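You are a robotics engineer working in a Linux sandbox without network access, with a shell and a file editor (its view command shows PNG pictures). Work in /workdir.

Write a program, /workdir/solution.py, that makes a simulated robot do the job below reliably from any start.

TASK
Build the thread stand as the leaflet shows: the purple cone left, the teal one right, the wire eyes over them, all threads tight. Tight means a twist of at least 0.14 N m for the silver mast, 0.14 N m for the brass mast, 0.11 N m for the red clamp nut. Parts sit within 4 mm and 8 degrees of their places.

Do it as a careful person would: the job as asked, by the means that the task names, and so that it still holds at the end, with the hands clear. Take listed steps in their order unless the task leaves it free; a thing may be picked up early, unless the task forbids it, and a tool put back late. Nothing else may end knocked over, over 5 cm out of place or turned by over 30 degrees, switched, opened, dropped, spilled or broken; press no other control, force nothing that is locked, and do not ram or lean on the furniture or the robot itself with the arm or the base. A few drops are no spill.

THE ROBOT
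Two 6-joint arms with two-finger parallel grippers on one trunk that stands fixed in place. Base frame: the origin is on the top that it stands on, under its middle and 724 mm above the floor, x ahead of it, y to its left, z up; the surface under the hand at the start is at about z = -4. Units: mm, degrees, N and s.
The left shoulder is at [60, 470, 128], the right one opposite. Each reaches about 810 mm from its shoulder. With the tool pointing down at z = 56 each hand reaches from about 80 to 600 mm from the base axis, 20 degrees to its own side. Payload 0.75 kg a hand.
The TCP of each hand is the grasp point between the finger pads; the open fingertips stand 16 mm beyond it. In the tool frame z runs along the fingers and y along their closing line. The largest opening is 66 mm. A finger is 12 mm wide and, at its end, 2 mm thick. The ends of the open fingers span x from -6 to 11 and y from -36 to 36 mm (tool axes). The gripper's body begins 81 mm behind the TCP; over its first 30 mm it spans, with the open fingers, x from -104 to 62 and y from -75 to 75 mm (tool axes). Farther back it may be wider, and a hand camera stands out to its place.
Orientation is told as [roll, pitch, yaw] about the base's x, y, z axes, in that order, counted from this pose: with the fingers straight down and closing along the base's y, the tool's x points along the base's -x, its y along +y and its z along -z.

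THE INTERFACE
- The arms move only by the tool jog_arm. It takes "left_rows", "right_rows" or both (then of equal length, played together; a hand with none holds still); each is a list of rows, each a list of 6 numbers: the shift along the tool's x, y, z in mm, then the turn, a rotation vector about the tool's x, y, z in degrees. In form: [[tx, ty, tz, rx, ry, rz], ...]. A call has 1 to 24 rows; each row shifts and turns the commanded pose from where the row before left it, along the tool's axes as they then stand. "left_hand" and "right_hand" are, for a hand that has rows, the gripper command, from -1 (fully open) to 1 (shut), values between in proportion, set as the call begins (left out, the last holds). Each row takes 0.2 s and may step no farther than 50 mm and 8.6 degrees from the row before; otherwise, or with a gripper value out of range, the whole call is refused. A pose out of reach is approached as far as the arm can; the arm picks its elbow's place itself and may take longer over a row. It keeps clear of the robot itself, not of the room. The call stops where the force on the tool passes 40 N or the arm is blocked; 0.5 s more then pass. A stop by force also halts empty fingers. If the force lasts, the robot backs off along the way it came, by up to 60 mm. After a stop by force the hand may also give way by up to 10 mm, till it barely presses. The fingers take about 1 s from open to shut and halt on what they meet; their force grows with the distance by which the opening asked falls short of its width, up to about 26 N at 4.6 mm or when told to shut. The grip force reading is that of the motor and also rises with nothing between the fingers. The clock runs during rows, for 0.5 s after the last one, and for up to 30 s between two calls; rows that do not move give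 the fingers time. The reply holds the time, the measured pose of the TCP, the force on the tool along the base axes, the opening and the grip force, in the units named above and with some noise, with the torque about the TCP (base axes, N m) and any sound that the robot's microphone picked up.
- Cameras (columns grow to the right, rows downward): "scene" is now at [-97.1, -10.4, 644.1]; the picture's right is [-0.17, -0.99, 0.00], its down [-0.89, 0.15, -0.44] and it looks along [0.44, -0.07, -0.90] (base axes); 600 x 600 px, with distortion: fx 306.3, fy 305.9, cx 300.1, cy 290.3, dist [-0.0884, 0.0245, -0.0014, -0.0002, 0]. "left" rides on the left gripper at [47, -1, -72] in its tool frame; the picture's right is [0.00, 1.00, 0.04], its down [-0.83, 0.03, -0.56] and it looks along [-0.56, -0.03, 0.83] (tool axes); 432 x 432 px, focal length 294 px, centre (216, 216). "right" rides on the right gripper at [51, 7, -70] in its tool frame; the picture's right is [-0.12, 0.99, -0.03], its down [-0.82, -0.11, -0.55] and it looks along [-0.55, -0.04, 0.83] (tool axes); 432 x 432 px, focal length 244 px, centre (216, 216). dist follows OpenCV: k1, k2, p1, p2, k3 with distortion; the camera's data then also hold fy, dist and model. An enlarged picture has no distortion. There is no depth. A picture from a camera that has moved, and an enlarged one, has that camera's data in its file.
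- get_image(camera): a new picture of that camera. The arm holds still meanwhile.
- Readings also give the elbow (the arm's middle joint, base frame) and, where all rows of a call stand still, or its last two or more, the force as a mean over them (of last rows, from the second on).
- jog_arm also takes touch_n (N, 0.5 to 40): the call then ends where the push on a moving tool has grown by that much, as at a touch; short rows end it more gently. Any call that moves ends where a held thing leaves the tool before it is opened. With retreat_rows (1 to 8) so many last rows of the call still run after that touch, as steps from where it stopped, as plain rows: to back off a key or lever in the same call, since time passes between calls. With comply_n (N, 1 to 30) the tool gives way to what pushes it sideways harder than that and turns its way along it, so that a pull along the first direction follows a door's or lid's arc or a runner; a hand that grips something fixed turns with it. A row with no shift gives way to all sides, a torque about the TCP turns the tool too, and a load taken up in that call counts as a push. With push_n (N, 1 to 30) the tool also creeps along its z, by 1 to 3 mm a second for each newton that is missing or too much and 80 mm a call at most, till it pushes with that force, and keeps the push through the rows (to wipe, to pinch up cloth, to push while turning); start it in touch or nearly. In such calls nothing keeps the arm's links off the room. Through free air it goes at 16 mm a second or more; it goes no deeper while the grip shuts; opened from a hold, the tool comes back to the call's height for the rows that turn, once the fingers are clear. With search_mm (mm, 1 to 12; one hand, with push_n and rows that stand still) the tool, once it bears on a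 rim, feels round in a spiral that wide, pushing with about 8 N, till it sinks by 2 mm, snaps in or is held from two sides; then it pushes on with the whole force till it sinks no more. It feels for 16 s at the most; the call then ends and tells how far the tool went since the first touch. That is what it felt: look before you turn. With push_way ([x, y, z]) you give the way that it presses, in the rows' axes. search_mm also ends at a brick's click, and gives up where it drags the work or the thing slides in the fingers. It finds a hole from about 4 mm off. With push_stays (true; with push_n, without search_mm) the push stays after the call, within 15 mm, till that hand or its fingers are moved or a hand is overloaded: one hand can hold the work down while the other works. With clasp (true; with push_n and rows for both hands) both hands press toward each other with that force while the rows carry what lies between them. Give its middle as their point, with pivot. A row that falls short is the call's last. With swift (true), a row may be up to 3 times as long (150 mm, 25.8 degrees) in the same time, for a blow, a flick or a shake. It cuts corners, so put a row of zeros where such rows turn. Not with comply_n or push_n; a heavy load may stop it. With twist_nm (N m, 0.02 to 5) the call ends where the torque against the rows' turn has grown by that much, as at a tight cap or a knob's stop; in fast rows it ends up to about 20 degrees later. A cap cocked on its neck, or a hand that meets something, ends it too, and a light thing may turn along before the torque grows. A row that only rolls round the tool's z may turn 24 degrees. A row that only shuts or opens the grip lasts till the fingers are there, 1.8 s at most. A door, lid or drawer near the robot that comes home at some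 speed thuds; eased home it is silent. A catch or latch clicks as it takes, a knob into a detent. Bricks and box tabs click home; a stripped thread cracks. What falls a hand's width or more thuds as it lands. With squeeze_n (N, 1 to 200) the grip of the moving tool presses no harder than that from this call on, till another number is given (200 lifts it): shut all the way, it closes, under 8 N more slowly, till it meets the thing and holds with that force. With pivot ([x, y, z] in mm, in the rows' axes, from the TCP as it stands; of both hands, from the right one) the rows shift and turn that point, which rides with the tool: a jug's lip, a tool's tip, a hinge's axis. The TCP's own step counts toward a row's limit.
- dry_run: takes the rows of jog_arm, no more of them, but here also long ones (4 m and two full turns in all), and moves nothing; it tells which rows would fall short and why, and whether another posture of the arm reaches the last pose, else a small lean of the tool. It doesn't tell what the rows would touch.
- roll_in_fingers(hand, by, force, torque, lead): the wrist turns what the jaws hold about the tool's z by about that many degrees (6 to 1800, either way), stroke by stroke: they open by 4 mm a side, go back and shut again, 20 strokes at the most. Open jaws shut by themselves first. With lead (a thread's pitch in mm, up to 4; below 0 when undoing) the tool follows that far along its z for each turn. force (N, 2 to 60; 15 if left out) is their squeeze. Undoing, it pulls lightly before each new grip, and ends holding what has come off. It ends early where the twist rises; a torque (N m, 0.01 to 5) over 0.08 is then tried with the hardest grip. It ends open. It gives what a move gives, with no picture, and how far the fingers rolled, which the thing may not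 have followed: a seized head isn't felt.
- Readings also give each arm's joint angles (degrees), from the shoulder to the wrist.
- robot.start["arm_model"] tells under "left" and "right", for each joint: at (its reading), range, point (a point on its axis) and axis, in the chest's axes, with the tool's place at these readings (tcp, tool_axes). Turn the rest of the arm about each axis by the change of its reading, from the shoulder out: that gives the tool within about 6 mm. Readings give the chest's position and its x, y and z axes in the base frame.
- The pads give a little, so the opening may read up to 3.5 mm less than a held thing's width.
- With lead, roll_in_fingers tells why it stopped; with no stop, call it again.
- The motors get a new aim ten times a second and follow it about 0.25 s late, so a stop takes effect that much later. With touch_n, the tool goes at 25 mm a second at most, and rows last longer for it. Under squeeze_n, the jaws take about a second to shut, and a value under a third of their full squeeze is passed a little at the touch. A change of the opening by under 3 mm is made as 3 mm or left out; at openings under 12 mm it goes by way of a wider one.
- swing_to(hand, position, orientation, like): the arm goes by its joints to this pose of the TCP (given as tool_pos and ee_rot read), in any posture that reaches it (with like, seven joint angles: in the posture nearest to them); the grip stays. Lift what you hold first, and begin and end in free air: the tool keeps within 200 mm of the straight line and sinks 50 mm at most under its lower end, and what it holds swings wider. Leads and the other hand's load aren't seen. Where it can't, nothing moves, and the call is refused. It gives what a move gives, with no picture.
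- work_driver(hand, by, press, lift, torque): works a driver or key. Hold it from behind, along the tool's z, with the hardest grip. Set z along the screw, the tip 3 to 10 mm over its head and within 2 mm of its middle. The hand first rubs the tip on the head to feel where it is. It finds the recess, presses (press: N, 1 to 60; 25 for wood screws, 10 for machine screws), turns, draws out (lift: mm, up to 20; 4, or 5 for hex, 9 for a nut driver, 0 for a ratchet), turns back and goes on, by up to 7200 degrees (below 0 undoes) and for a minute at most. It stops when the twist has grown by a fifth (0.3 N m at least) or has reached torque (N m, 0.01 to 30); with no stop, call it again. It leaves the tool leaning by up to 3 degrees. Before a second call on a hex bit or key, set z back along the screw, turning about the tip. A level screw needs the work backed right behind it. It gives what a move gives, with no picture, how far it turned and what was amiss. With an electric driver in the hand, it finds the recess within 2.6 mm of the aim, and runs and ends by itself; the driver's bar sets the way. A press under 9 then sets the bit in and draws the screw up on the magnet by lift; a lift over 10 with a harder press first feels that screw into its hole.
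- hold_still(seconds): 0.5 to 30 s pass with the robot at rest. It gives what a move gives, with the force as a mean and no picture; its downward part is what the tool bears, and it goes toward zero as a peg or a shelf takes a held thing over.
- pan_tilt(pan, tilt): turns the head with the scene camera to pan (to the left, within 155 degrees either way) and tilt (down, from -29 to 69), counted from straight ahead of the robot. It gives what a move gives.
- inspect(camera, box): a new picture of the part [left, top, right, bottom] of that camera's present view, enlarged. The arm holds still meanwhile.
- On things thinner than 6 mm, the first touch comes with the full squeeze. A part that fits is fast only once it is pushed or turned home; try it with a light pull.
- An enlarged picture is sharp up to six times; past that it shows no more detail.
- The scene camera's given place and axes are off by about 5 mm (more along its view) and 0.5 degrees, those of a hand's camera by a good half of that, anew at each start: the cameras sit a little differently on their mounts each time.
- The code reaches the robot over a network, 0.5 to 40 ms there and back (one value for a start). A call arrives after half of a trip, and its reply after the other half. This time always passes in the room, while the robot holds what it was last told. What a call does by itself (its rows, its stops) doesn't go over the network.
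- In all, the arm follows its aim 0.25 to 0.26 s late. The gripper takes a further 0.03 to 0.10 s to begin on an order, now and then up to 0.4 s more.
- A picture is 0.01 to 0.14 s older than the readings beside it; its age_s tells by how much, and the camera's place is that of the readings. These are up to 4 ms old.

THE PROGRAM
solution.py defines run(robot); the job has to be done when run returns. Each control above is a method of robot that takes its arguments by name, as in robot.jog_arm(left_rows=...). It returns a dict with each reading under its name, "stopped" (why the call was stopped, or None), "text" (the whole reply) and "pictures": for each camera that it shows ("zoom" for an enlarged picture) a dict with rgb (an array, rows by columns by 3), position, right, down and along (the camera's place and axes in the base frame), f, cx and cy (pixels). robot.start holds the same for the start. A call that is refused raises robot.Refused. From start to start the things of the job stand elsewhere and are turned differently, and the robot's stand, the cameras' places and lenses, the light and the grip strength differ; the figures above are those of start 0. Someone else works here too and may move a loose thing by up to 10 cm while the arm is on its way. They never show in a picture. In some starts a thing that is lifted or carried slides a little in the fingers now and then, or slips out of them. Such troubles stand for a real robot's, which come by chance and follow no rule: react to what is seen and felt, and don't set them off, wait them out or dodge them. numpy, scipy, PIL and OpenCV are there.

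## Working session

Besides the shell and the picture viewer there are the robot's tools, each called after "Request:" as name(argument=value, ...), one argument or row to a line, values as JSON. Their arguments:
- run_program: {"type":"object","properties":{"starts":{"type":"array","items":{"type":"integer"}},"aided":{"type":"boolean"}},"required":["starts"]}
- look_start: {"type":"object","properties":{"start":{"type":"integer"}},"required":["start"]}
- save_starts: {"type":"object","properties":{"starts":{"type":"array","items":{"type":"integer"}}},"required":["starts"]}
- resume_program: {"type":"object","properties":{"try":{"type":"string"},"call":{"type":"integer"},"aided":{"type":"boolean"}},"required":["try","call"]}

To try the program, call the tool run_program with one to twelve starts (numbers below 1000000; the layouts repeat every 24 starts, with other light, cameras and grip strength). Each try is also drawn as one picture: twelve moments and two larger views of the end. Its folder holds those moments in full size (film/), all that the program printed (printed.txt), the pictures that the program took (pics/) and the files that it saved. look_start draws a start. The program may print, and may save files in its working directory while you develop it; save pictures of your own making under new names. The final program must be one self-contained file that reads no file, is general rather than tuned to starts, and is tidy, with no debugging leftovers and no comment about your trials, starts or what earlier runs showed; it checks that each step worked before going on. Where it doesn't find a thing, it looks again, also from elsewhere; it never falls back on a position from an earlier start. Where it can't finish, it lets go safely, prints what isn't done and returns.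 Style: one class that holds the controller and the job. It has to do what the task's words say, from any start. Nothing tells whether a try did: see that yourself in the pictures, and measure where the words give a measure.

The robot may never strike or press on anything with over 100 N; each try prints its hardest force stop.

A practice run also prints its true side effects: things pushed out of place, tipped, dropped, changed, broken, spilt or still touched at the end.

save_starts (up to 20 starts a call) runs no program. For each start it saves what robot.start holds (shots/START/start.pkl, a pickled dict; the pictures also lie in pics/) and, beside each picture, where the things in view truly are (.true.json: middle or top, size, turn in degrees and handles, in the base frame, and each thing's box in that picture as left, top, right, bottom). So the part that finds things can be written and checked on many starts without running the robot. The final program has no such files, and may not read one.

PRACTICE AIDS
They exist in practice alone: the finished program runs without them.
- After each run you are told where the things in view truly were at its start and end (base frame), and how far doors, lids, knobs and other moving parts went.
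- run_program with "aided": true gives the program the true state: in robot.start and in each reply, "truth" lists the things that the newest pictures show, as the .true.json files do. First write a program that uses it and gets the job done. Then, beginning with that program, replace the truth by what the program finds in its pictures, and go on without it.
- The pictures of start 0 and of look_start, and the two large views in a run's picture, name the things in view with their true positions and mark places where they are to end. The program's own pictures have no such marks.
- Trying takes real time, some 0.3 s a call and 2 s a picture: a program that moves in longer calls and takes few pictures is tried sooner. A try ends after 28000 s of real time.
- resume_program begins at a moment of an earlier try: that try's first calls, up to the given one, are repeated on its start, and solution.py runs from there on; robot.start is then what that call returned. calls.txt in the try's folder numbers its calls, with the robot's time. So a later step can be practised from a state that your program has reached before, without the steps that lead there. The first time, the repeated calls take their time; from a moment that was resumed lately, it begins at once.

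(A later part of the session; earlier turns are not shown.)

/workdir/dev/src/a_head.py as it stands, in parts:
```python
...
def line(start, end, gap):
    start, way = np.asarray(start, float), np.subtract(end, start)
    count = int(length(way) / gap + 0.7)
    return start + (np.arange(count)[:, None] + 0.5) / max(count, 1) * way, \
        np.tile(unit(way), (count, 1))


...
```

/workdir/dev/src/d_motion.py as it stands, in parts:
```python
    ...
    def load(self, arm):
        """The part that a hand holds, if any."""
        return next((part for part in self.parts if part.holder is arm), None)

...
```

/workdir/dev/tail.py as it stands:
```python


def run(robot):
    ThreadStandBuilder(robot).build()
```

```bash
cd /workdir; python3 - <<'E'
from PIL import Image, ImageDraw
import glob
fs=sorted(glob.glob('runs/038_start105/film/*.png'))
print(fs, Image.open(fs[0]).size)
W=Image.new('RGB',(4*400,3*400))
for i,f in enumerate(fs[:12]):
    im=Image.open(f).convert('RGB'); s=im.size[0]/200
    c=im.crop((int(68*s),int(62*s),int(128*s),int(122*s))).resize((400,400),Image.LANCZOS)
    d=ImageDraw.Draw(c); d.text((4,4),f.split('/')[-1],fill='yellow')
    for k in range(0,400,50): d.line([(k,392),(k,400)],fill='red'); d.line([(0,k),(8,k)],fill='red')
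    W.paste(c,(i%4*400,i//4*400))
W.save('/tmp/f105.png')
E
cat dev/src/a_head.py | sed -n 1,140p
```

```text
['runs/038_start105/film/00_0s.png', 'runs/038_start105/film/01_66s.png', 'runs/038_start105/film/02_115s.png', 'runs/038_start105/film/03_184s.png', 'runs/038_start105/film/04_258s.png', 'runs/038_start105/film/05_399s.png', 'runs/038_start105/film/06_549s.png', 'runs/038_start105/film/07_791s.png', 'runs/038_start105/film/08_926s.png', 'runs/038_start105/film/09_1146s.png', 'runs/038_start105/film/10_1341s.png', 'runs/038_start105/film/11_1630s.png'] (640, 400)
"""Builds the thread stand: masts, spindles, saucers, cones, guide bar and clamp nut.

Every part has an outline model. One Kalman filter matches the models to the edges in the
pictures of all three cameras, and so learns the places of the parts together with the errors
of the arms and the cameras. The world frame is the top of the parts board. Its unit is the
millimetre of the models; the robot is scaled to it, since the kit's true size is not known.
"""
import re
from functools import cache
from itertools import product
from types import SimpleNamespace as Bag

import cv2
import numpy as np
from scipy.linalg import block_diag
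from scipy.sparse.csgraph import dijkstra
from scipy.spatial import cKDTree
from scipy.spatial.distance import cdist
from scipy.spatial.transform import Rotation

DEG = np.pi / 180
SAME = np.eye(4)


# ---------------------------------------------------------------- rigid motions

def pose(position=(0, 0, 0), axes=np.eye(3)):
    position, axes = np.asarray(position, float), np.asarray(axes, float)
    out = np.zeros(np.broadcast_shapes(position.shape[:-1], axes.shape[:-2]) + (4, 4))
    out[..., :3, :3], out[..., :3, 3], out[..., 3, 3] = axes, position, 1
    return out


def shift(x=0, y=0, z=0):
    return pose([x, y, z])


def spin(axis, angle):
    """Turn about the x, y or z axis; the angle may be an array."""
    i, j = {"x": (1, 2), "y": (2, 0), "z": (0, 1)}[axis]
    out = np.tile(SAME, np.shape(angle) + (1, 1))
    out[..., i, i] = out[..., j, j] = np.cos(angle)
    out[..., j, i], out[..., i, j] = np.sin(angle), -np.sin(angle)
    return out


def motion(step):
    """Pose from a shift and a rotation vector."""
    step = np.asarray(step, float)
    return pose(step[..., :3], Rotation.from_rotvec(step[..., 3:]).as_matrix())


def step_of(place):
    return np.r_[place[:3, 3], Rotation.from_matrix(place[:3, :3]).as_rotvec()]


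def rows_through(tools):
    """The rows of a jog from the first of some tool poses through the others."""
    return np.array([step_of(step) for step in inv(tools[:-1]) @ tools[1:]]) / spread(1, 1)


def between(start, end, count):
    """Poses on the straight way from one pose to another, without the first."""
    return start @ motion(np.arange(1, count + 1)[:, None] / count * step_of(inv(start) @ end))


def inv(place):
    return np.linalg.inv(place)


def turned(place, vectors):
    return np.asarray(vectors, float) @ np.swapaxes(place[..., :3, :3], -1, -2)


def carry(place, points):
    origin = place[..., :3, 3] if np.ndim(points) == 1 else place[..., None, :3, 3]
    return turned(place, points) + origin


def scaled(place, factor):
    return pose(place[..., :3, 3] * factor, place[..., :3, :3])


def adjoint(place):
    """Maps a small step in the axes of a pose to a twist about the world's origin."""
    axes = place[:3, :3]
    return np.block([[axes, np.cross(place[:3, 3], axes.T).T], [np.zeros((3, 3)), axes]])


def length(vectors):
    return np.sqrt(np.einsum("...i,...i", vectors, vectors))


def unit(vectors):
    return vectors / (length(vectors)[..., None] + 1e-12)


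def grid(*ranges):
    return np.stack(np.meshgrid(*ranges, indexing="ij"), -1).reshape(-1, len(ranges)).astype(float)


def ranked(entries):
    return sorted(entries, key=lambda entry: -entry.score)


def spread(mm, degrees):
    return np.r_[np.ones(3) * mm, np.ones(3) * degrees * DEG]


def lean(place):
    """Angle between a pose's z axis and the vertical, in degrees."""
    return np.arccos(np.clip(place[..., 2, 2], -1, 1)) / DEG


def alike(places, other, degrees):
    """Tells which poses are turned by less than so much from another one."""
    return (places * other)[..., :3, :3].sum((-1, -2)) > 1 + 2 * np.cos(degrees * DEG)


def heading(place):
    """A pose's turn about the vertical."""
    return np.arctan2(place[1, 0] - place[0, 1], place[0, 0] + place[1, 1])


DOWN = spin("y", np.pi)


# ---------------------------------------------------------------- solids

def lathe(profile, at=SAME):
    """Solid of revolution; the profile runs anticlockwise in (radius, height)."""
    corners = np.array(profile, float)
    way = unit(np.diff(corners, axis=0))
    return Bag(round=True, at=at, corners=corners, normals=way[:, ::-1] * [1, -1])


def prism(polygon, low, high, at=SAME):
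    """Upright solid over a convex, anticlockwise polygon."""
    corners = np.array(polygon, float)
    way = unit(np.roll(corners, -1, 0) - corners)
```

View /tmp/f105.png

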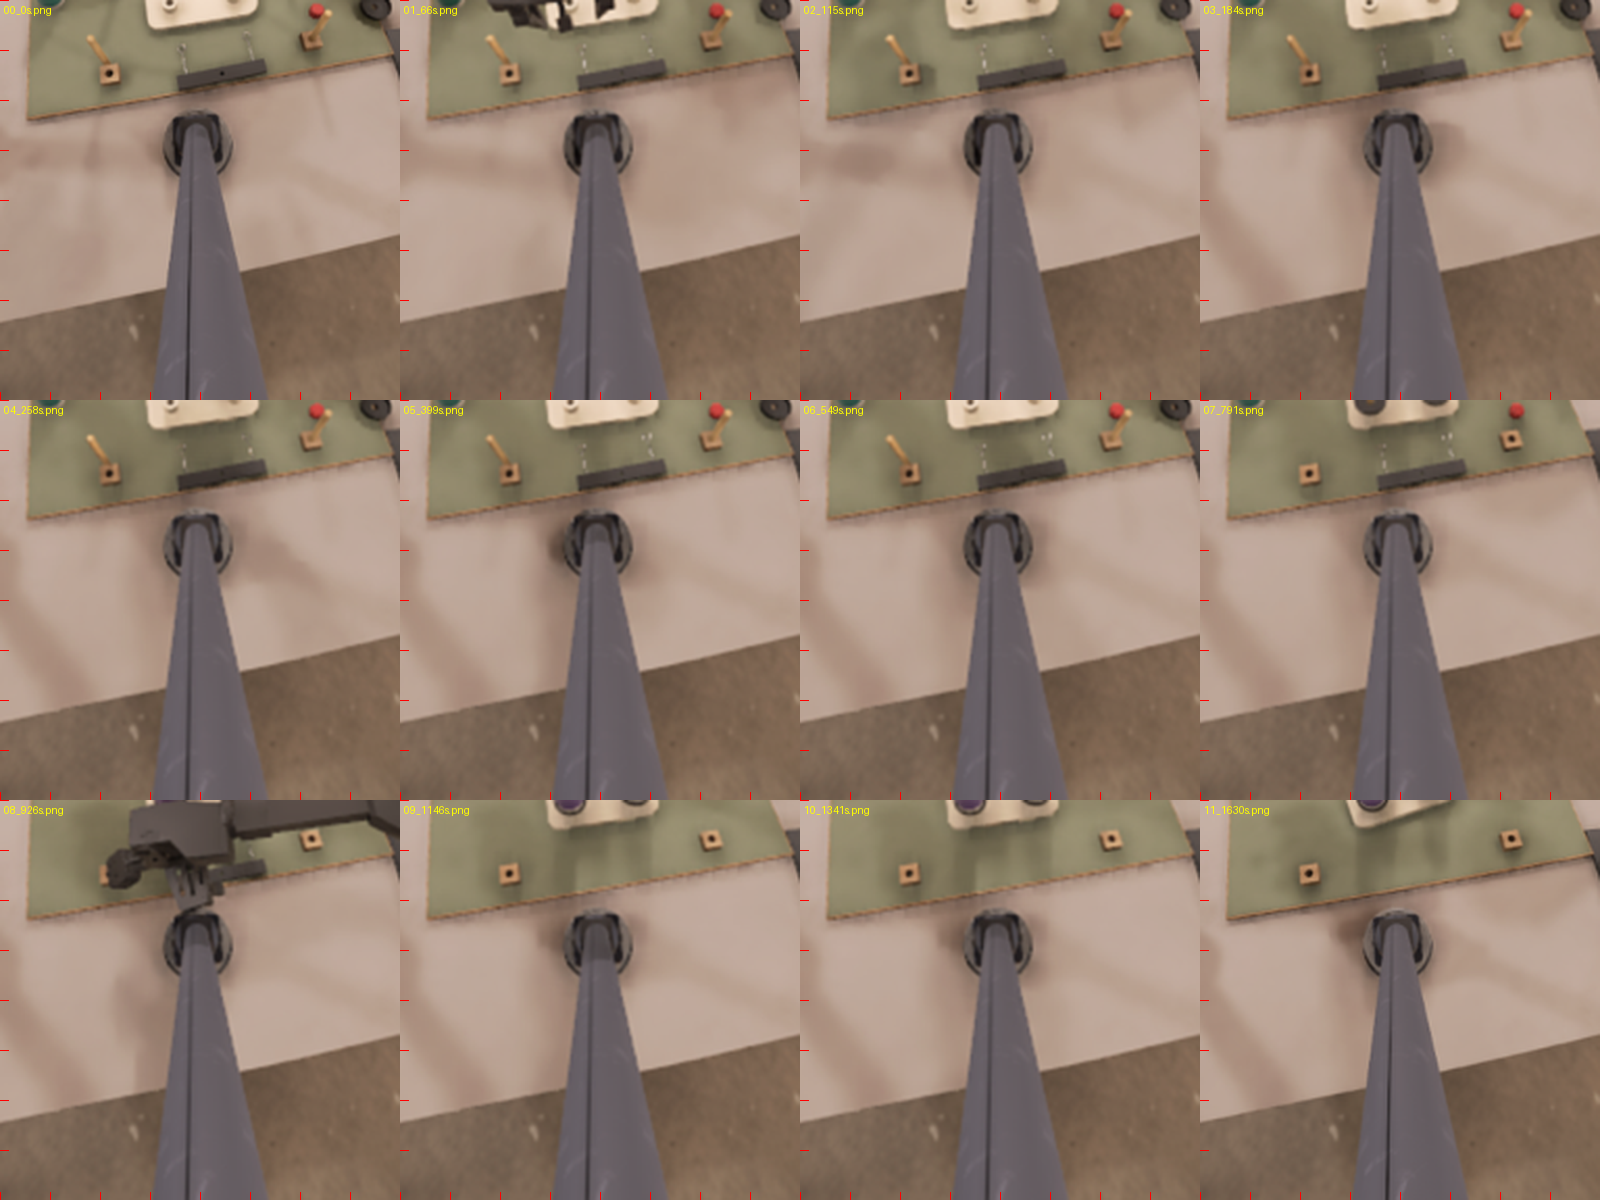

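```bash
cd /workdir; awk '$2>1330' runs/038_start105/calls.txt | awk '{printf "%s:%s:%s ", $1,$2,substr($4,1,1)} END{print ""}' | fold -w 200; ls runs/038_start105/pics | sort -n | tail -5; cat runs/038_start105/pics/$(ls runs/038_start105/pics | sort -n | grep json | tail -1)
```

```text
1123:1330.1:j 1124:1331.1:j 1125:1333.4:j 1126:1337.5:j 1127:1338.9:j 1128:1341.4:j 1129:1342.6:j 1130:1344.1:j 1131:1344.1:i 1132:1344.2:i 1133:1344.2:i 1134:1345.1:i 1135:1345.2:i 1136:1345.2:i 1137
:1345.5:i 1138:1345.6:i 1139:1345.6:i 1140:1347.2:j 1141:1348.4:j 1142:1348.4:g 1143:1348.5:i 1144:1348.5:i 1145:1349.8:j 1146:1350.7:j 1147:1352.2:j 1148:1353.2:j 1149:1354.1:j 1150:1355.2:j 1151:135
8.5:j 1152:1359.4:j 1153:1360.3:j 1154:1361.3:j 1155:1362.2:j 1156:1363.2:j 1157:1364.1:j 1158:1365.0:j 1159:1366.0:j 1160:1366.9:j 1161:1366.9:i 1162:1367.0:i 1163:1367.1:i 1164:1369.7:j 1165:1370.7:
j 1166:1371.6:j 1167:1372.5:j 1168:1373.5:j 1169:1374.4:j 1170:1375.3:j 1171:1376.3:j 1172:1377.2:j 1173:1378.1:j 1174:1379.1:j 1175:1380.0:j 1176:1380.9:j 1177:1381.9:j 1178:1382.8:j 1179:1383.7:j 11
80:1384.7:j 1181:1385.6:j 1182:1386.5:j 1183:1387.5:j 1184:1388.4:j 1185:1389.8:j 1186:1394.9:j 1187:1395.8:j 1188:1396.8:j 1189:1397.7:j 1190:1398.6:j 1191:1399.6:j 1192:1399.6:i 1193:1399.7:i 1194:1
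399.7:i 1195:1402.4:j 1196:1403.8:j 1197:1404.8:j 1198:1405.7:j 1199:1407.1:j 1200:1408.6:j 1201:1409.9:j 1202:1412.0:j 1203:1413.0:j 1204:1413.9:j 1205:1414.8:j 1206:1415.8:j 1207:1416.7:j 1208:1417.
7:j 1209:1418.6:j 1210:1419.7:j 1211:1420.7:j 1212:1420.7:i 1213:1420.8:i 1214:1420.8:i 1215:1425.6:j 1216:1426.7:j 1217:1431.5:j 1218:1432.8:j 1219:1432.9:i 1220:1432.9:i 1221:1433.0:i 1222:1433.2:i 
1223:1433.3:i 1224:1433.4:i 1225:1438.9:j 1226:1440.5:j 1227:1440.5:g 1228:1440.6:i 1229:1440.6:i 1230:1442.0:j 1231:1443.3:j 1232:1444.2:j 1233:1445.2:j 1234:1446.1:j 1235:1447.0:j 1236:1448.0:j 1237
:1449.1:j 1238:1452.2:j 1239:1453.2:j 1240:1454.1:j 1241:1455.0:j 1242:1456.0:j 1243:1456.9:j 1244:1458.0:j 1245:1458.9:j 1246:1459.8:j 1247:1460.8:j 1248:1461.7:j 1249:1461.8:i 1250:1461.8:i 1251:146
1.9:i 1252:1464.7:j 1253:1465.6:j 1254:1466.5:j 1255:1467.5:j 1256:1468.9:j 1257:1470.5:j 1258:1472.4:j 1259:1473.3:j 1260:1474.3:j 1261:1475.2:j 1262:1476.3:j 1263:1477.3:j 1264:1478.3:j 1265:1479.3:
j 1266:1480.2:j 1267:1481.1:j 1268:1482.1:j 1269:1482.1:i 1270:1482.2:i 1271:1482.2:i 1272:1484.6:j 1273:1486.1:j 1274:1487.0:j 1275:1488.0:j 1276:1488.9:j 1277:1490.3:j 1278:1491.2:j 1279:1493.8:j 12
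80:1495.5:j 1281:1498.1:j 1282:1499.0:j 1283:1500.0:j 1284:1500.9:j 1285:1501.8:j 1286:1502.8:j 1287:1502.8:i 1288:1502.9:i 1289:1502.9:i 1290:1507.3:j 1291:1508.5:j 1292:1513.3:j 1293:1514.6:j 1294:1
514.7:i 1295:1514.7:i 1296:1514.8:i 1297:1515.0:i 1298:1517.0:i 1299:1517.1:i 1300:1517.2:i 1301:1517.3:i 1302:1518.0:i 1303:1518.1:i 1304:1518.1:i 1305:1524.0:j 1306:1525.5:j 1307:1525.6:g 1308:1525.
6:i 1309:1525.7:i 1310:1527.0:j 1311:1527.9:j 1312:1528.8:j 1313:1529.8:j 1314:1530.7:j 1315:1531.7:j 1316:1532.6:j 1317:1533.6:j 1318:1534.5:j 1319:1535.5:j 1320:1536.4:j 1321:1537.4:j 1322:1538.7:j 
1323:1539.6:j 1324:1540.6:j 1325:1541.5:j 1326:1542.4:j 1327:1543.4:j 1328:1544.3:j 1329:1545.2:j 1330:1546.2:j 1331:1547.1:j 1332:1548.0:j 1333:1549.2:j 1334:1551.9:j 1335:1552.8:j 1336:1553.8:j 1337
:1554.7:j 1338:1555.6:j 1339:1556.6:j 1340:1557.7:j 1341:1558.6:j 1342:1558.7:i 1343:1558.7:i 1344:1558.8:i 1345:1561.2:j 1346:1562.2:j 1347:1563.1:j 1348:1564.2:j 1349:1565.1:j 1350:1566.0:j 1351:156
7.0:j 1352:1567.9:j 1353:1569.3:j 1354:1570.8:j 1355:1572.1:j 1356:1575.0:j 1357:1576.0:j 1358:1576.9:j 1359:1577.8:j 1360:1578.8:j 1361:1579.7:j 1362:1580.7:j 1363:1581.6:j 1364:1582.5:j 1365:1582.6:
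i 1366:1582.6:i 1367:1582.7:i 1368:1585.2:j 1369:1586.7:j 1370:1587.6:j 1371:1588.5:j 1372:1589.5:j 1373:1590.9:j 1374:1592.4:j 1375:1593.7:j 1376:1596.0:j 1377:1597.0:j 1378:1597.9:j 1379:1598.8:j 13
80:1599.8:j 1381:1600.7:j 1382:1601.6:j 1383:1602.6:j 1384:1603.5:j 1385:1603.5:i 1386:1603.6:i 1387:1603.6:i 1388:1606.0:j 1389:1607.1:j 1390:1608.0:j 1391:1609.4:j 1392:1610.8:j 1393:1611.8:j 1394:1
612.7:j 1395:1614.3:j 1396:1615.8:j 1397:1616.9:j 1398:1618.5:j 1399:1618.5:i 1400:1618.6:i 1401:1618.6:i 1402:1619.4:i 1403:1619.4:i 1404:1619.5:i 1405:1619.8:i 1406:1619.8:i 1407:1619.9:i 1408:1625.
2:j 1409:1626.7:j 1410:1626.8:i 1411:1626.8:i 1412:1626.9:i 1413:1627.6:i 1414:1627.7:i 1415:1627.7:i 1416:1628.1:i 1417:1628.2:i 1418:1628.3:i 1419:1629.0:i 1420:1629.1:i 1421:1629.1:i 1422:1629.5:i 
1423:1629.6:i 1424:1629.7:i 
1484_zoom.png
1485_zoom.json
1485_zoom.png
1486_zoom.json
1486_zoom.png
{"position": [216.1, -480.4, 285.7], "right": [-0.9628, 0.2557, 0.087], "down": [0.1871, 0.3994, 0.8975], "along": [0.1948, 0.8804, -0.4324], "f": 883.0, "cx": 194.6, "cy": -4.4, "age_s": 0.043}
```

```bash
cd /workdir; sed -n 140,420p dev/src/a_head.py; cat dev/build.sh; cat dev/full.py | head -150
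```

```text
    way = unit(np.roll(corners, -1, 0) - corners)
    return Bag(round=False, at=at, corners=corners, normals=way[:, ::-1] * [1, -1],
               low=low, high=high)


def block(half_x, half_y, low, high, at=SAME):
    return prism(np.array([(-1, -1), (1, -1), (1, 1), (-1, 1)]) * [half_x, half_y], low, high, at)


def rounded(corners):
    """Polygon from corners given as (x, y, radius)."""
    points, out = np.array(corners, float)[:, :2], []
    for i, (_, _, radius) in enumerate(corners):
        into = unit(points[i] - points[i - 1])
        bend = np.arccos(into @ unit(points[(i + 1) % len(points)] - points[i]))
        centre = points[i] + radius * (into[::-1] * [-1, 1] - into * np.tan(bend / 2))
        angles = np.arctan2(-into[0], into[1]) + np.linspace(0, bend, 5)
        out.extend(centre + radius * np.c_[np.cos(angles), np.sin(angles)])
    return out


def ring(radius, height, gap):
    angles = np.linspace(0, 2 * np.pi, max(int(2 * np.pi * radius / gap), 4), endpoint=False)
    cos, sin = np.cos(angles), np.sin(angles)
    return np.c_[radius * cos, radius * sin, 0 * cos + height], np.c_[-sin, cos, 0 * cos]


def line(start, end, gap):
    start, way = np.asarray(start, float), np.subtract(end, start)
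    count = int(length(way) / gap + 0.7)
    return start + (np.arange(count)[:, None] + 0.5) / max(count, 1) * way, \
        np.tile(unit(way), (count, 1))


def edges(solid, eye, gap):
    """Points and tangents on those rims and silhouettes of a solid that face an eye."""
    corners, normals, found = solid.corners, solid.normals, [np.zeros((2, 0, 3))]
    if solid.round:
        for i, (radius, height) in enumerate(corners[1:-1]):
            points, ways = ring(radius, height, gap)
            sight = np.c_[points[:, :2] @ eye[:2] / radius - radius, eye[2] - points[:, 2]]
            facing = (sight @ normals[i:i + 2].T).max(1) > 0
            found.append((points[facing], ways[facing]))
        for low, high, (out, up) in zip(corners, corners[1:], normals):
            if out > 0.05:
                cos = (low[0] - up / out * (eye[2] - low[1])) / (length(eye[:2]) + 1e-9)
                for side in (1, -1) if abs(cos) < 1 else ():
                    angle = np.arctan2(eye[1], eye[0]) + side * np.arccos(cos)
                    plane = np.array([[np.cos(angle), np.sin(angle), 0], [0, 0, 1]])
                    found.append(line(low @ plane, high @ plane, gap))
    else:
        facing = ((eye[:2] - corners) * normals).sum(1) > 0
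        for i, (one, two) in enumerate(zip(corners, np.roll(corners, -1, 0))):
            for height, open_to in ((solid.low, eye[2] < solid.low),
                                    (solid.high, eye[2] > solid.high)):
                if facing[i] or open_to:
                    found.append(line([*one, height], [*two, height], gap))
            if facing[i] != facing[i - 1] or facing[i] and normals[i] @ normals[i - 1] < 0.5:
                found.append(line([*one, solid.low], [*one, solid.high], gap))
    return tuple(np.vstack(column) for column in zip(*found))


def outline_of(solids, eye, gap):
    """The edges of several solids, in their common frame."""
    found = [edges(solid, carry(inv(solid.at), eye), gap) for solid in solids]
    return (np.vstack([carry(solid.at, points) for solid, (points, _) in zip(solids, found)]),
            np.vstack([turned(solid.at, ways) for solid, (_, ways) in zip(solids, found)]))


def hides(solid, points, eye):
    """Tells for which of the points the solid stands in the line of sight."""
    points, eye = carry(inv(solid.at), points), carry(inv(solid.at), eye)
    far, way = length(eye - points)[:, None], unit(eye - points)
    corners, normals, near = solid.corners, solid.normals, 1.5
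    with np.errstate(all="ignore"):
        if not solid.round:
            faces = np.vstack([np.c_[normals, np.zeros(len(normals))], [0, 0, 1], [0, 0, -1]])
            levels = np.r_[(normals * corners).sum(1), solid.high, -solid.low] - 0.1
            rate = way @ faces.T
            hit = (levels - points @ faces.T) / rate
            return np.where(rate < 0, hit, near).max(1).clip(near) < \
                np.minimum(np.where(rate >= 0, hit, far), far).min(1)
        out, up = normals.T
        level = (normals * corners[:-1]).sum(1) - up * points[:, 2:]
        rate = -up * way[:, 2:]
        a = out ** 2 * (way[:, :2] ** 2).sum(1)[:, None] - rate ** 2
        b = out ** 2 * (way[:, :2] * points[:, :2]).sum(1)[:, None] - level * rate
        c = out ** 2 * (points[:, :2] ** 2).sum(1)[:, None] - level ** 2
        hit = (np.sqrt(b * b - a * c + 1e-9) * [[[1]], [[-1]]] - b) / a
        spot = points[:, None] + hit[..., None] * way[:, None]
        spot = np.stack([np.hypot(spot[..., 0], spot[..., 1]), spot[..., 2]], -1) - corners[:-1]
        sides = np.diff(corners, axis=0)
        share = (spot * sides).sum(-1) / (sides ** 2).sum(1)
        return ((hit > near) & (hit < far) & (abs(share - 0.5) <= 0.5)
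                & (abs((spot * normals).sum(-1)) < 0.01)).any((0, 2))


def behind_balls(balls, points, eye):
    """Tells for which of the points one of the balls stands in the line of sight."""
    way, centres = unit(points - eye), balls[:, :3] - eye
    along = way @ centres.T
    nearest = np.clip(along, 0, length(points - eye)[:, None])
    return (length(centres) ** 2 + nearest * (nearest - 2 * along) < balls[:, 3] ** 2).any(1)


def skin(solids, gap):
    """Points all over the surface of some solids."""
    cloud = []
    for solid in solids:
        corners = solid.corners
        if solid.round:
            rims = np.vstack([corners] + [line(a, b, gap)[0] for a, b in zip(corners, corners[1:])])
            points = np.vstack([ring(radius, height, gap)[0] for radius, height in rims])
        else:
            rim = np.vstack([corners] + [line(a, b, gap)[0]
                                         for a, b in zip(corners, np.roll(corners, -1, 0))])
            top = grid(*map(np.arange, rim.min(0), rim.max(0), (gap, gap)))
            top = top[(((top[:, None] - corners) * solid.normals).sum(2) < 0).all(1)]
            points = np.vstack([np.c_[top, np.full(len(top), solid.high)]]
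                               + [np.c_[rim, np.full(len(rim), height)]
                                  for height in np.r_[solid.low:solid.high:gap, solid.high]])
        cloud.append(carry(solid.at, points))
    return np.vstack(cloud)


# ---------------------------------------------------------------- the kit

TABLE = -11.3
BOARD = (133.0, 313.3)
LEAFLET_FACING = np.array([-0.81, 0, 0.59])  # it leans back from the board's far edge
LEAFLET_LEFT, TABLE_END = -100, 300
FOOT_PLACE = shift(45.4)
PEGS = [shift(85.3, y) for y in (152.4, -152.4)]  # the board's holders for the masts
PLATE, STUD_X, STUD_TOP = 13.7, 35.6, 28.0
BOSS_X, BOSS_Y, BOSS_TOP = -26.2, 57.2, 33.8
SILVER_TOP, BRASS_TOP, BAR_TOP = 101.9, 94.3, 11.6


def mast(shoulder, top):
    return [lathe([(0, 0), (11.7, 0), (11.7, 19.9), (7.5, 19.9), (7.5, shoulder),
                   (2.8, shoulder), (2.8, top), (0, top)])]


SHAPES = {
    "board": [block(*BOARD, TABLE, -1), block(129.9, 310.2, -1.1, 0)]
    + [block(14.9, 14.9, 0, 18.7, shift(-86, y)) for y in (171.5, -171.5)]
    + [lathe([(0, 0), (3.3, 0), (3.3, 9.4), (0, 9.4)], peg) for peg in PEGS],
    "foot": [prism(rounded([(-64.2, -99.7, 18), (11.4, -99.7, 27), (63.9, -28.4, 15),
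                            (63.9, 28.4, 15), (11.4, 99.7, 27), (-64.2, 99.7, 18)]), 0, PLATE),
             lathe([(2.9, PLATE), (2.9, STUD_TOP), (0, STUD_TOP)], shift(STUD_X))]
    + [lathe([(0, PLATE), (13.1, PLATE), (13.1, BOSS_TOP), (7.4, BOSS_TOP), (5.8, BOSS_TOP - 1.6),
              (5.8, PLATE)], shift(BOSS_X, y)) for y in (BOSS_Y, -BOSS_Y)],
    "silver": mast(SILVER_TOP, 115.7),
    "brass": mast(BRASS_TOP, 117.7),
    "spindle": [lathe([(0, 0), (3.9, 0), (5.7, 1.8), (5.7, 117.1), (3.9, 118.9), (0, 118.9)])],
    "saucer": [lathe([(6.3, 2), (6.3, 0), (24, 0), (27.8, 3), (28, 13.3), (26.4, 13.3), (26, 3.8),
                      (6.3, 3.8), (6.3, 2)])],
    "cone": [lathe([(6.5, 12), (11.3, 0), (22.8, 0), (22.2, 10.3), (24.2, 12.4), (17.4, 87.6),
                    (10.1, 91.7), (10.1, 101), (6.5, 101), (6.5, 12)])],
    "bar": [block(11.3, 74.1, 0, BAR_TOP), lathe([(4, BAR_TOP), (3.4, BAR_TOP), (3.4, 0)])]
    + [lathe([(0.9, 11.3), (0.9, 52.5)], shift(0, y, 6) @ spin("y", -90 * DEG))
       for y in (BOSS_Y, -BOSS_Y)]
    + [lathe([(6.4, -0.5), (7.3, 0), (5.5, 0), (6.4, -0.5)], shift(-59.1, y, 6))
       for y in (BOSS_Y, -BOSS_Y)],
    "nut": [lathe([(0, 0), (12.7, 0), (12.7, 12.8), (11.9, 16.1), (10, 18), (0, 18)])],
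}

# Where the fingers take a part, its width there, and how far beyond the TCP that spot lies.
GRIPS = {name: Bag(height=height, width=width, depth=depth) for name, height, width, depth in (
    ("silver", 64, 15, 0), ("brass", 60, 15, 0), ("collar", 11, 23.4, 8), ("spindle", 90, 11.4, 0),
    ("saucer", 8, 56, 10.5), ("cone", 54, 40.9, 5), ("bar", 6.5, 22.6, 11.5),
    ("nut", 7.5, 25.4, 11), ("flutes", 11, 25.4, 11))}

# What each part sits on and where. Then, as heights over that place, where it starts to go on,
# where the hand lets it go and where its thread catches; its pitch; how well it has to be aimed.
SEATS = {name: Bag(on=on, at=np.array(at), entry=entry, release=release, thread=thread,
                   pitch=pitch, aim=aim) for name, on, at, entry, release, thread, pitch, aim in (
    ("silver", "foot", (STUD_X, 0, PLATE + 2.4), 11.9, 2.1, 3.6, 1.25, 0.8),
    ("brass", "silver", (0, 0, SILVER_TOP + 1.2), 12.6, 2.1, 3.6, 1.25, 0.8),
    ("spindle", "foot", (BOSS_X, BOSS_Y, 15.4), 18.4, -1.5, 0, 0, 1),
    ("saucer", "spindle", (0, 0, 18.6), 100.3, 0.8, 0, 0, 1),
    ("cone", "spindle", (0, 0, 22.6), 96.3, 0, 0, 0, 1.5),
    ("bar", "brass", (0, 0, BRASS_TOP), 23.4, 0, 0, 0, 0.7),
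    ("nut", "brass", (0, 0, BRASS_TOP + BAR_TOP), 11.8, 3, 6.4, 1, 0.7))}
NOTCH = 7.5  # degrees between the grips of a stroke
SHORT_STROKE = 8  # notches

# How a thread is tightened: where the fingers hold it, at which tilts and how hard. It is tight
# once the wrist has read the least twist (the task's, plus its own friction) and the flutes force
# the fingers so far apart, or once it reads the most. The nut gets less than the masts, so that
# it does not turn them, and the bar with them.
MAST_FINISH = Bag(spot=GRIPS["collar"], tilts=(28, 38), squeeze=200,
                  apart=1.1, least=0.14 + 0.08, most=0.42)
NUT_FINISH = Bag(spot=GRIPS["flutes"], tilts=(0, 10, 20, 30, 40), squeeze=17,
                 apart=0.5, least=0.11 + 0.09, most=0.33)

# Hue and its tolerance, then the ranges of saturation and of brightness against white.
COLOURS = {"purple": (280, 45, 0.15, 1, 0.1, 2), "teal": (180, 28, 0.3, 1, 0.1, 2),
           "red": (358, 20, 0.4, 1, 0.2, 2), "yellow": (42, 20, 0.5, 1, 0.15, 2),
           "wood": (30, 22, 0.2, 0.62, 0.3, 2), "black": (0, 180, 0, 0.4, 0, 0.42),
           "grey": (0, 180, 0, 0.3, 0.3, 2)}


def room_behind(points, leeway=0):
    """How far points are from the leaflet, or beside it from the table's far edge."""
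    return np.maximum((points - (BOARD[0], 0, TABLE)) @ LEAFLET_FACING + leeway,
                      np.minimum(points[..., 1] - LEAFLET_LEFT, TABLE_END - points[..., 0]))


def attitudes(kind, fallen):
    """The ways in which a part usually rests, or the other ways."""
    usual, other, count = {
        "silver": ([0], [93], 90), "brass": ([0], [93], 90), "spindle": ([0], [90], 90),
        "saucer": ([0, 20], [180, 160], 8), "cone": ([0], [95], 48), "bar": ([0], [180], 90),
        "nut": ([0, 30, 90], [180], 12)}[kind]
    return [spin("z", yaw) @ spin("y", tilt * DEG) for tilt in (other if fallen else usual)
            for yaw in np.arange(count if tilt % 180 or kind == "bar" else 1) * 2 * np.pi / count]


# ---------------------------------------------------------------- the arms

UPPER_ARM, FOREARM, HAND = 305.9, 300.0, 199.7
LIMITS = np.array([(-170, 170), (-88, 77), (14, 163), (-165, 165), (12, 123), (-170, 170)]) * DEG
NEAR_ENOUGH = np.array([0.04, 0.06, 0.06, 0.12, 0.12, 0.3]) * DEG
OPEN = 66.0
PLAY = spread(0.7, 0.15)  # what the calibration leaves of the tool's error
PUSH = spread(1.5, 1) * (1, 1, 0, 0, 0, 1)  # how a thing may be pushed along the board
HINGE = spread(0.5, 0.5) * (1, 1, 1, 1, 1, 4)  # how the guide bar may sit on its mast
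SLIP = spread(1, 1) * (1.5, 0.3, 1.5, 0.8, 3, 0.8)  # how a part may shift in the fingers
ARM_BALLS = {link: np.array([(0, 0, z, radius) for z in np.linspace(0, end, count)])
             for link, end, count, radius in ((1, 260, 5, 60), (2, 300, 8, 42))}
POLE_BALLS = np.array([(0, 0, 0, 55)] + [(-z / 6, 0, z, 32) for z in range(30, 640, 30)])
FIXED_BALLS = np.vstack([POLE_BALLS] + [[(60, y, 10, 105), (60, y, 128, 70)] for y in (470, -470)])


def links(joints):
    """Frames of the six joints (the last is the tool's), from the shoulder."""
    yaw, lift, elbow, roll, wrist, twist = np.moveaxis(joints, -1, 0)
    frames = [spin("z", yaw)]
    for reach, axis, angle in ((0, "y", lift), (UPPER_ARM, "y", elbow), (FOREARM, "z", roll),
                               (0, "y", wrist), (HAND, "z", twist)):
        frames.append(frames[-1] @ shift(z=reach) @ spin(axis, angle))
    return frames


def joint_axes(frames):
    return np.stack([frame[..., :3, k] for frame, k in zip(frames, (2, 1, 1, 2, 1, 2))], -2)


def joints_for(tool):
    """Elbow-up joint angles for tool poses given from the shoulder."""
    x, y, z = np.moveaxis(tool[..., :3, 3] - HAND * tool[..., :3, 2], -1, 0)
    cos = (x * x + y * y + z * z - UPPER_ARM ** 2 - FOREARM ** 2) / (2 * UPPER_ARM * FOREARM)
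    yaw, elbow = np.arctan2(y, x), np.arccos(np.clip(cos, -1, 1))
    lift = np.arctan2(np.hypot(x, y), z) \
        - np.arctan2(FOREARM * np.sin(elbow), UPPER_ARM + FOREARM * np.cos(elbow))
    rest = spin("y", -lift - elbow) @ spin("z", -yaw) @ tool
    return np.stack([yaw, lift, elbow, np.arctan2(rest[..., 1, 2], rest[..., 0, 2]),
                     np.arccos(np.clip(rest[..., 2, 2], -1, 1)),
                     np.arctan2(rest[..., 2, 1], -rest[..., 2, 0])], -1)


def longest_run(flags):
    """Indices of the longest unbroken run of true flags on a ring."""
    twice = np.r_[flags, flags]
    pieces = np.split(np.arange(len(twice)), np.flatnonzero(~twice))
    return max((piece[twice[piece]] for piece in pieces), key=len)[:len(flags)] % len(flags)


def shortest_way(distances, free):
    """The shortest way from node 0 to node 1 over legs that prove free, if there is one."""
    while (onward := dijkstra(distances, indices=1, return_predecessors=True)[1])[0] >= 0:
        way = [0]
        while way[-1] != 1 and free(way[-1], onward[way[-1]]):
            way.append(onward[way[-1]])
        if way[-1] == 1:
            return way
        distances[way[-1], onward[way[-1]]] = distances[onward[way[-1]], way[-1]] = np.inf
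    return None


#!/bin/bash
# build.sh            -> final solution ; build.sh exp.py -> dev solution
cd /workdir
if [ -z "$1" ]; then cat dev/src/*.py dev/tail.py > solution.py; else cat dev/src/*.py dev/debug.py dev/$1 > solution.py; fi
python -m py_compile solution.py
def run(robot): Dev(Spy(robot)).build()
```

```bash
cd /workdir; python3 - <<'E'
from PIL import Image, ImageDraw
import glob, json, os
import numpy as np
fs=sorted(glob.glob('runs/038_start105/pics/*_zoom.json'), key=lambda f:int(os.path.basename(f).split('_')[0]))
sel=[]
last=None
for f in fs:
    n=int(os.path.basename(f).split('_')[0])
    if n<1185: continue
    j=json.load(open(f))
    key=(tuple(np.round(j['position'],0)),round(j['f']),round(j['cx']))
    if key==last: continue
    last=key
    sel.append((n,f,j))
print(len(sel))
cols=7; S=230
W=Image.new('RGB',(cols*S,((len(sel)-1)//cols+1)*S))
for i,(n,f,j) in enumerate(sel):
    im=Image.open(f[:-5]+'.png').convert('RGB').resize((S,S))
    ImageDraw.Draw(im).text((4,4),str(n),fill='red')
    W.paste(im,(i%cols*S,i//cols*S))
W.save('/tmp/p105.png'); print(W.size)
E
cat dev/debug.py; cat dev/lg.sh
```

```text
83
(1610, 2760)

# ---- dev layer
import os,traceback
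exec(open('/workdir/dev/tools.py').read())
LOG=open('log.txt','w')
def log(*a): print(*a,file=LOG,flush=True)
class Spy:
    def __init__(s,r,n=0): s.r=r; s.n=n; s.start=r.start; s.Refused=r.Refused; s.truth=r.start.get('truth'); s.last=r.start
    def __getattr__(s,name):
        def f(**k):
            o=getattr(s.r,name)(**k); s.n+=1
            if o.get('truth'): s.truth=o['truth']
            if 'left_tool_pos' in o:
                s.last=o
                ex=[l for l in o['text'].split('\n') if not l.startswith(('time','left_','right_','chest','head','stops so far','left joints','right joints','truth'))]
                if ex or o['stopped']: ex=[x.replace('out of reach, approached as far as the arm can','') for x in ex]; log('!  #%d %s: %s'%(s.n,name,' / '.join(ex)[:200] or o['stopped']))
            return o
        return f
def sp(T): return step_of(T)/spread(1,1)
class Dev(ThreadStandBuilder):
    pics=True
    def ck(s,name):
        pickle.dump({k:v for k,v in s.__dict__.items() if k!='robot'},open('ck_%d.pkl'%(s.robot.n),'wb')); log('==',name,'#%d'%s.robot.n,'t=%.0f cpu=%.0f'%(s.robot.last['time'],time.process_time()))
    def read(s,a,r): super().read(a,r); a.force=np.array(r[a.name+'_wrist_force']); a.torque=np.array(r[a.name+'_ft_torque'])
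    def permitted(s,*a): r=super().permitted(*a); r or log('+ refused'); return r
    def run_down(s,p,t): log('+ run_down %.2f'%t); super().run_down(p,t)
    def skew(s): r=super().skew(); log('+' if abs(r)<2 else '! ','#%d skew %.1f %d%%'%(s.robot.n,r,100*s.bar.match)); return r
    def reconsider(s,vs,t,p):
        m=t.match; super().reconsider(vs,t,p)
        if t.match!=m: log('!  #%d reconsider'%s.robot.n,t.name,'%d->%d%%'%(100*m,100*t.match),'lean %.0f'%lean(s.place(t))); s.draw(vs,'recon')
    def advance(s,p): s.ck(p.name); super().advance(p)
    def screw(s,p): s.ck('screw'); super().screw(p)
    def attempt(s,step,*a):
        def f(*a):
            try: step(*a)
            except Exception as e: log('!! #%d'%s.robot.n,e,[x.name for x in traceback.extract_tb(e.__traceback__) if x.lineno<LINES][1:]); raise
        return super().attempt(f,*a)
    def draw(s,vs,name='look'):
        if s.pics: Image.fromarray(np.hstack([overlay(s,v,500,'%d %s'%(s.robot.n,v.camera.name)) for v in vs])).save('%s_%04d.jpg'%(name,s.robot.n),quality=88)
    def look(s,things,*a,**k):
        before=[s.place(t) for t in things]; arms=[s.place(x) for x in s.arms]
        vs=super().look(things,*a,**k)
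        log('  #%d look'%s.robot.n,' '.join('%s %d%%/%d%s'%(t.kind[:3],100*t.match,t.shown,'' if (d:=length(carry(s.place(t),t.middle)-carry(b,t.middle)))<1 else ' d%.0f'%d) for t,b in zip(things,before) if t.shown>60),'| arms',*['%.1f'%length(s.place(x)[:3,3]-b[:3,3]) for x,b in zip(s.arms,arms)])
        s.draw(vs); return vs
    def track(s,vs,t,*a):
        m,b=t.match,s.place(t); super().track(vs,t,*a)
        if t.match!=m: log('!  #%d track'%s.robot.n,t.name,'%d->%d%%'%(100*m,100*t.match),sp(inv(b)@s.place(t))); s.draw(vs)
        elif m<SURE: log('!  #%d weak'%s.robot.n,t.name,'%d%%'%(100*m))
    def settle(s,arm,goal,within=1.0,tip=(0,0,10)):
        s._e=[length(carry(s.place(arm),tip)-carry(goal,tip))]; s._g=(goal,tip); super().settle(arm,goal,within,tip); s._e[-1]>1.6*within and log('  settle',np.array(s._e)); s._g=None
    def follow(s,arm,*a,**k):
        r=super().follow(arm,*a,**k)
        if getattr(s,'_g',None): s._e.append(length(carry(s.place(arm),s._g[1])-carry(*s._g)))
        return r
    def rel(s,p,label=''): T=s.misfit(p); log(label,p.name,'at',T[:3,3],'tilt',T[:2,2]/DEG,*(['yaw %.1f'%(heading(T)/DEG)] if p.kind=='bar' else []),*(['in hand',p.own.value[:3,3],p.own.value[:2,2]/DEG,'F',p.holder.force] if s.held(p) else ['foot',sp(s.place(s.foot))[[0,1,5]],'%d%%'%(100*p.match)]))
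    def watch(s,p,*a,**k): super().watch(p,*a,**k); s.rel(p,'   ')
    def plan(s,p,*a,**k):
        P=super().plan(p,*a,**k)
        if P: log('+ plan',p.name,P.arm.name,'tilt %.0f'%(180-lean(P.grip)),'cost %.1f'%-P.score)
        return P
    def arc(s,p,*a,**k): P=super().arc(p,*a,**k); log('+ arc',p.name,P.arm.name,'tilt %.0f'%(180-lean(P.grips[0])),'deg',7.5*(len(P.grips)-1)); return P
    def swing(s,arc,*a,**k):
        r=super().swing(arc,*a,**k)
        if arc.arm.opening<29:
            T=arc.arm.twist; s._w=getattr(s,'_w',[])+[(arc.arm.opening,100*T,length(arc.arm.force))]; print(' w%.1f T%d F%.0f'%s._w[-1],end=',',file=LOG)
        return r
    def tighten(s,p):
        s.ck('tighten'); s._w=[]; super().tighten(p); w=np.array(s._w); log('+ tighten',p.name,p.tight,'n',len(w),'w',w[-5:,0],'T',w[-5:,1].round().astype(int),'median %d'%np.median(w[:,1]))
    def let_go(s,*a): log(); super().let_go(*a)
    def check_stand(s,p):
        super().check_stand(p)
        if p is not s.foot: s.rel(p,'+ #%d STAND'%s.robot.n)
        else: log('+ #%d FOOT'%s.robot.n,sp(s.place(s.foot))[[0,1,5]])
    def examine(s,v,t,g): super().examine(v,t,g); s._x=max(getattr(s,'_x',(0,)),(t.match*(t.shown>30)*all(v is not u for u in s._v),id(v),v),key=lambda e:e[0])
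    def find(s,t,views,*a):
        was=s.middle(t) if t.known else None; s._x=(0,0,None); s._v=views
        ok=super().find(t,views,*a); new=was is None or not ok or length(s.middle(t)-was)>3
        log('!' if s.robot.n>60 and new or not ok or s._x[0]<SURE else ' ',' #%d find'%s.robot.n,t.name,views[0].camera.name,ok,'%d%%'%(100*s._x[0]),s.middle(t).round(),'lean %.0f'%lean(s.place(t)),'' if was is None else 'was %s'%was.round())
        if ok and new: s.draw([s._x[2]],'find')
        s._x=s._v=None; return ok
    def state(s,a,label=''): log('  #%d'%s.robot.n,label,s.place(a)[:3,3],'F',a.force,'T',np.round(a.torque*100).astype(int),'w %.1f'%a.opening,'q6 %.0f'%(a.joints[5]/DEG))
    def snap(s,c,r,name):
        Image.fromarray(np.hstack([cv2.resize(s.view(x,c,r).rgb,(432,432),interpolation=cv2.INTER_AREA) for x in (s.head,s.arms[0].camera,s.arms[1].camera)])).save(name+'.png')
    def build(s):
        super().build(); log('== END',[p.name for p in s.parts if not s.done(p)],'t=%.0f'%s.robot.last['time'])
LINES=log.__code__.co_firstlineno
def resume(robot,path):
    path=glob.glob('/workdir/runs/'+path+'*.pkl')[0]
    B=Dev.__new__(Dev); B.__dict__=pickle.load(open(path,'rb')); B.robot=Spy(robot,int(path[:-4].split('_')[-1]))
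    B.bar=B.parts[-2]; B.brass=B.parts[1]
    for t in B.things:
        t.solids=SHAPES[t.kind]
        if not hasattr(t,'side'): t.side=int(np.sign(t.own.value[1,3])) if t.kind in('spindle','saucer','cone') and t.holder else {'purple cone':1,'teal cone':-1}.get(t.name,0); t.tight=t.kind!='nut' and bool(t.holder)
    return B
def go_on(B):
    B.survey=lambda:None; inst=B.install; B.install=lambda p: B.done(p) or inst(p); ck=B.ck
    def ck2(n):
        d={k:B.__dict__.pop(k) for k in ('survey','install','ck')}; ck(n); B.__dict__.update(d)
    B.ck=ck2; B.build()
def tr(B,*keys):
    B.robot.get_image(camera='scene'); log('   TRUE',[(t['name'][:9],t['centre'],t['yaw'],t['tilt']) for t in B.robot.truth or [] if any(key in t['name'] for key in keys)])
def Y(B,l):
    B.robot.get_image(camera='scene'); T={k:t for k in ('guide','red clamp','foot','brass') for t in B.robot.truth or [] if k in t['name']}
    log(l,'bar',T['guide']['yaw'],'nut',T.get('red clamp',{}).get('yaw'),T.get('red clamp',{}).get('centre'),'brass',T.get('brass',{}).get('yaw'),'foot',T['foot']['yaw'],T['foot']['tilt'])
#!/bin/bash
# lg.sh RUN : anomalies and tightening of each start
for d in /workdir/runs/$1*; do echo "### $(basename $d)"; grep -E "^!|\+ tighten|END" $d/log.txt | sed 's/^.*+ tighten/+ tighten/' | sed "s/: row.*meet the robot.*/ BODY/" | awk '{k=$0; gsub(/#[0-9]+/,"",k); if (c[k]++<2) print}' | cut -c1-${2:-170} | head -${3:-22}; done
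```

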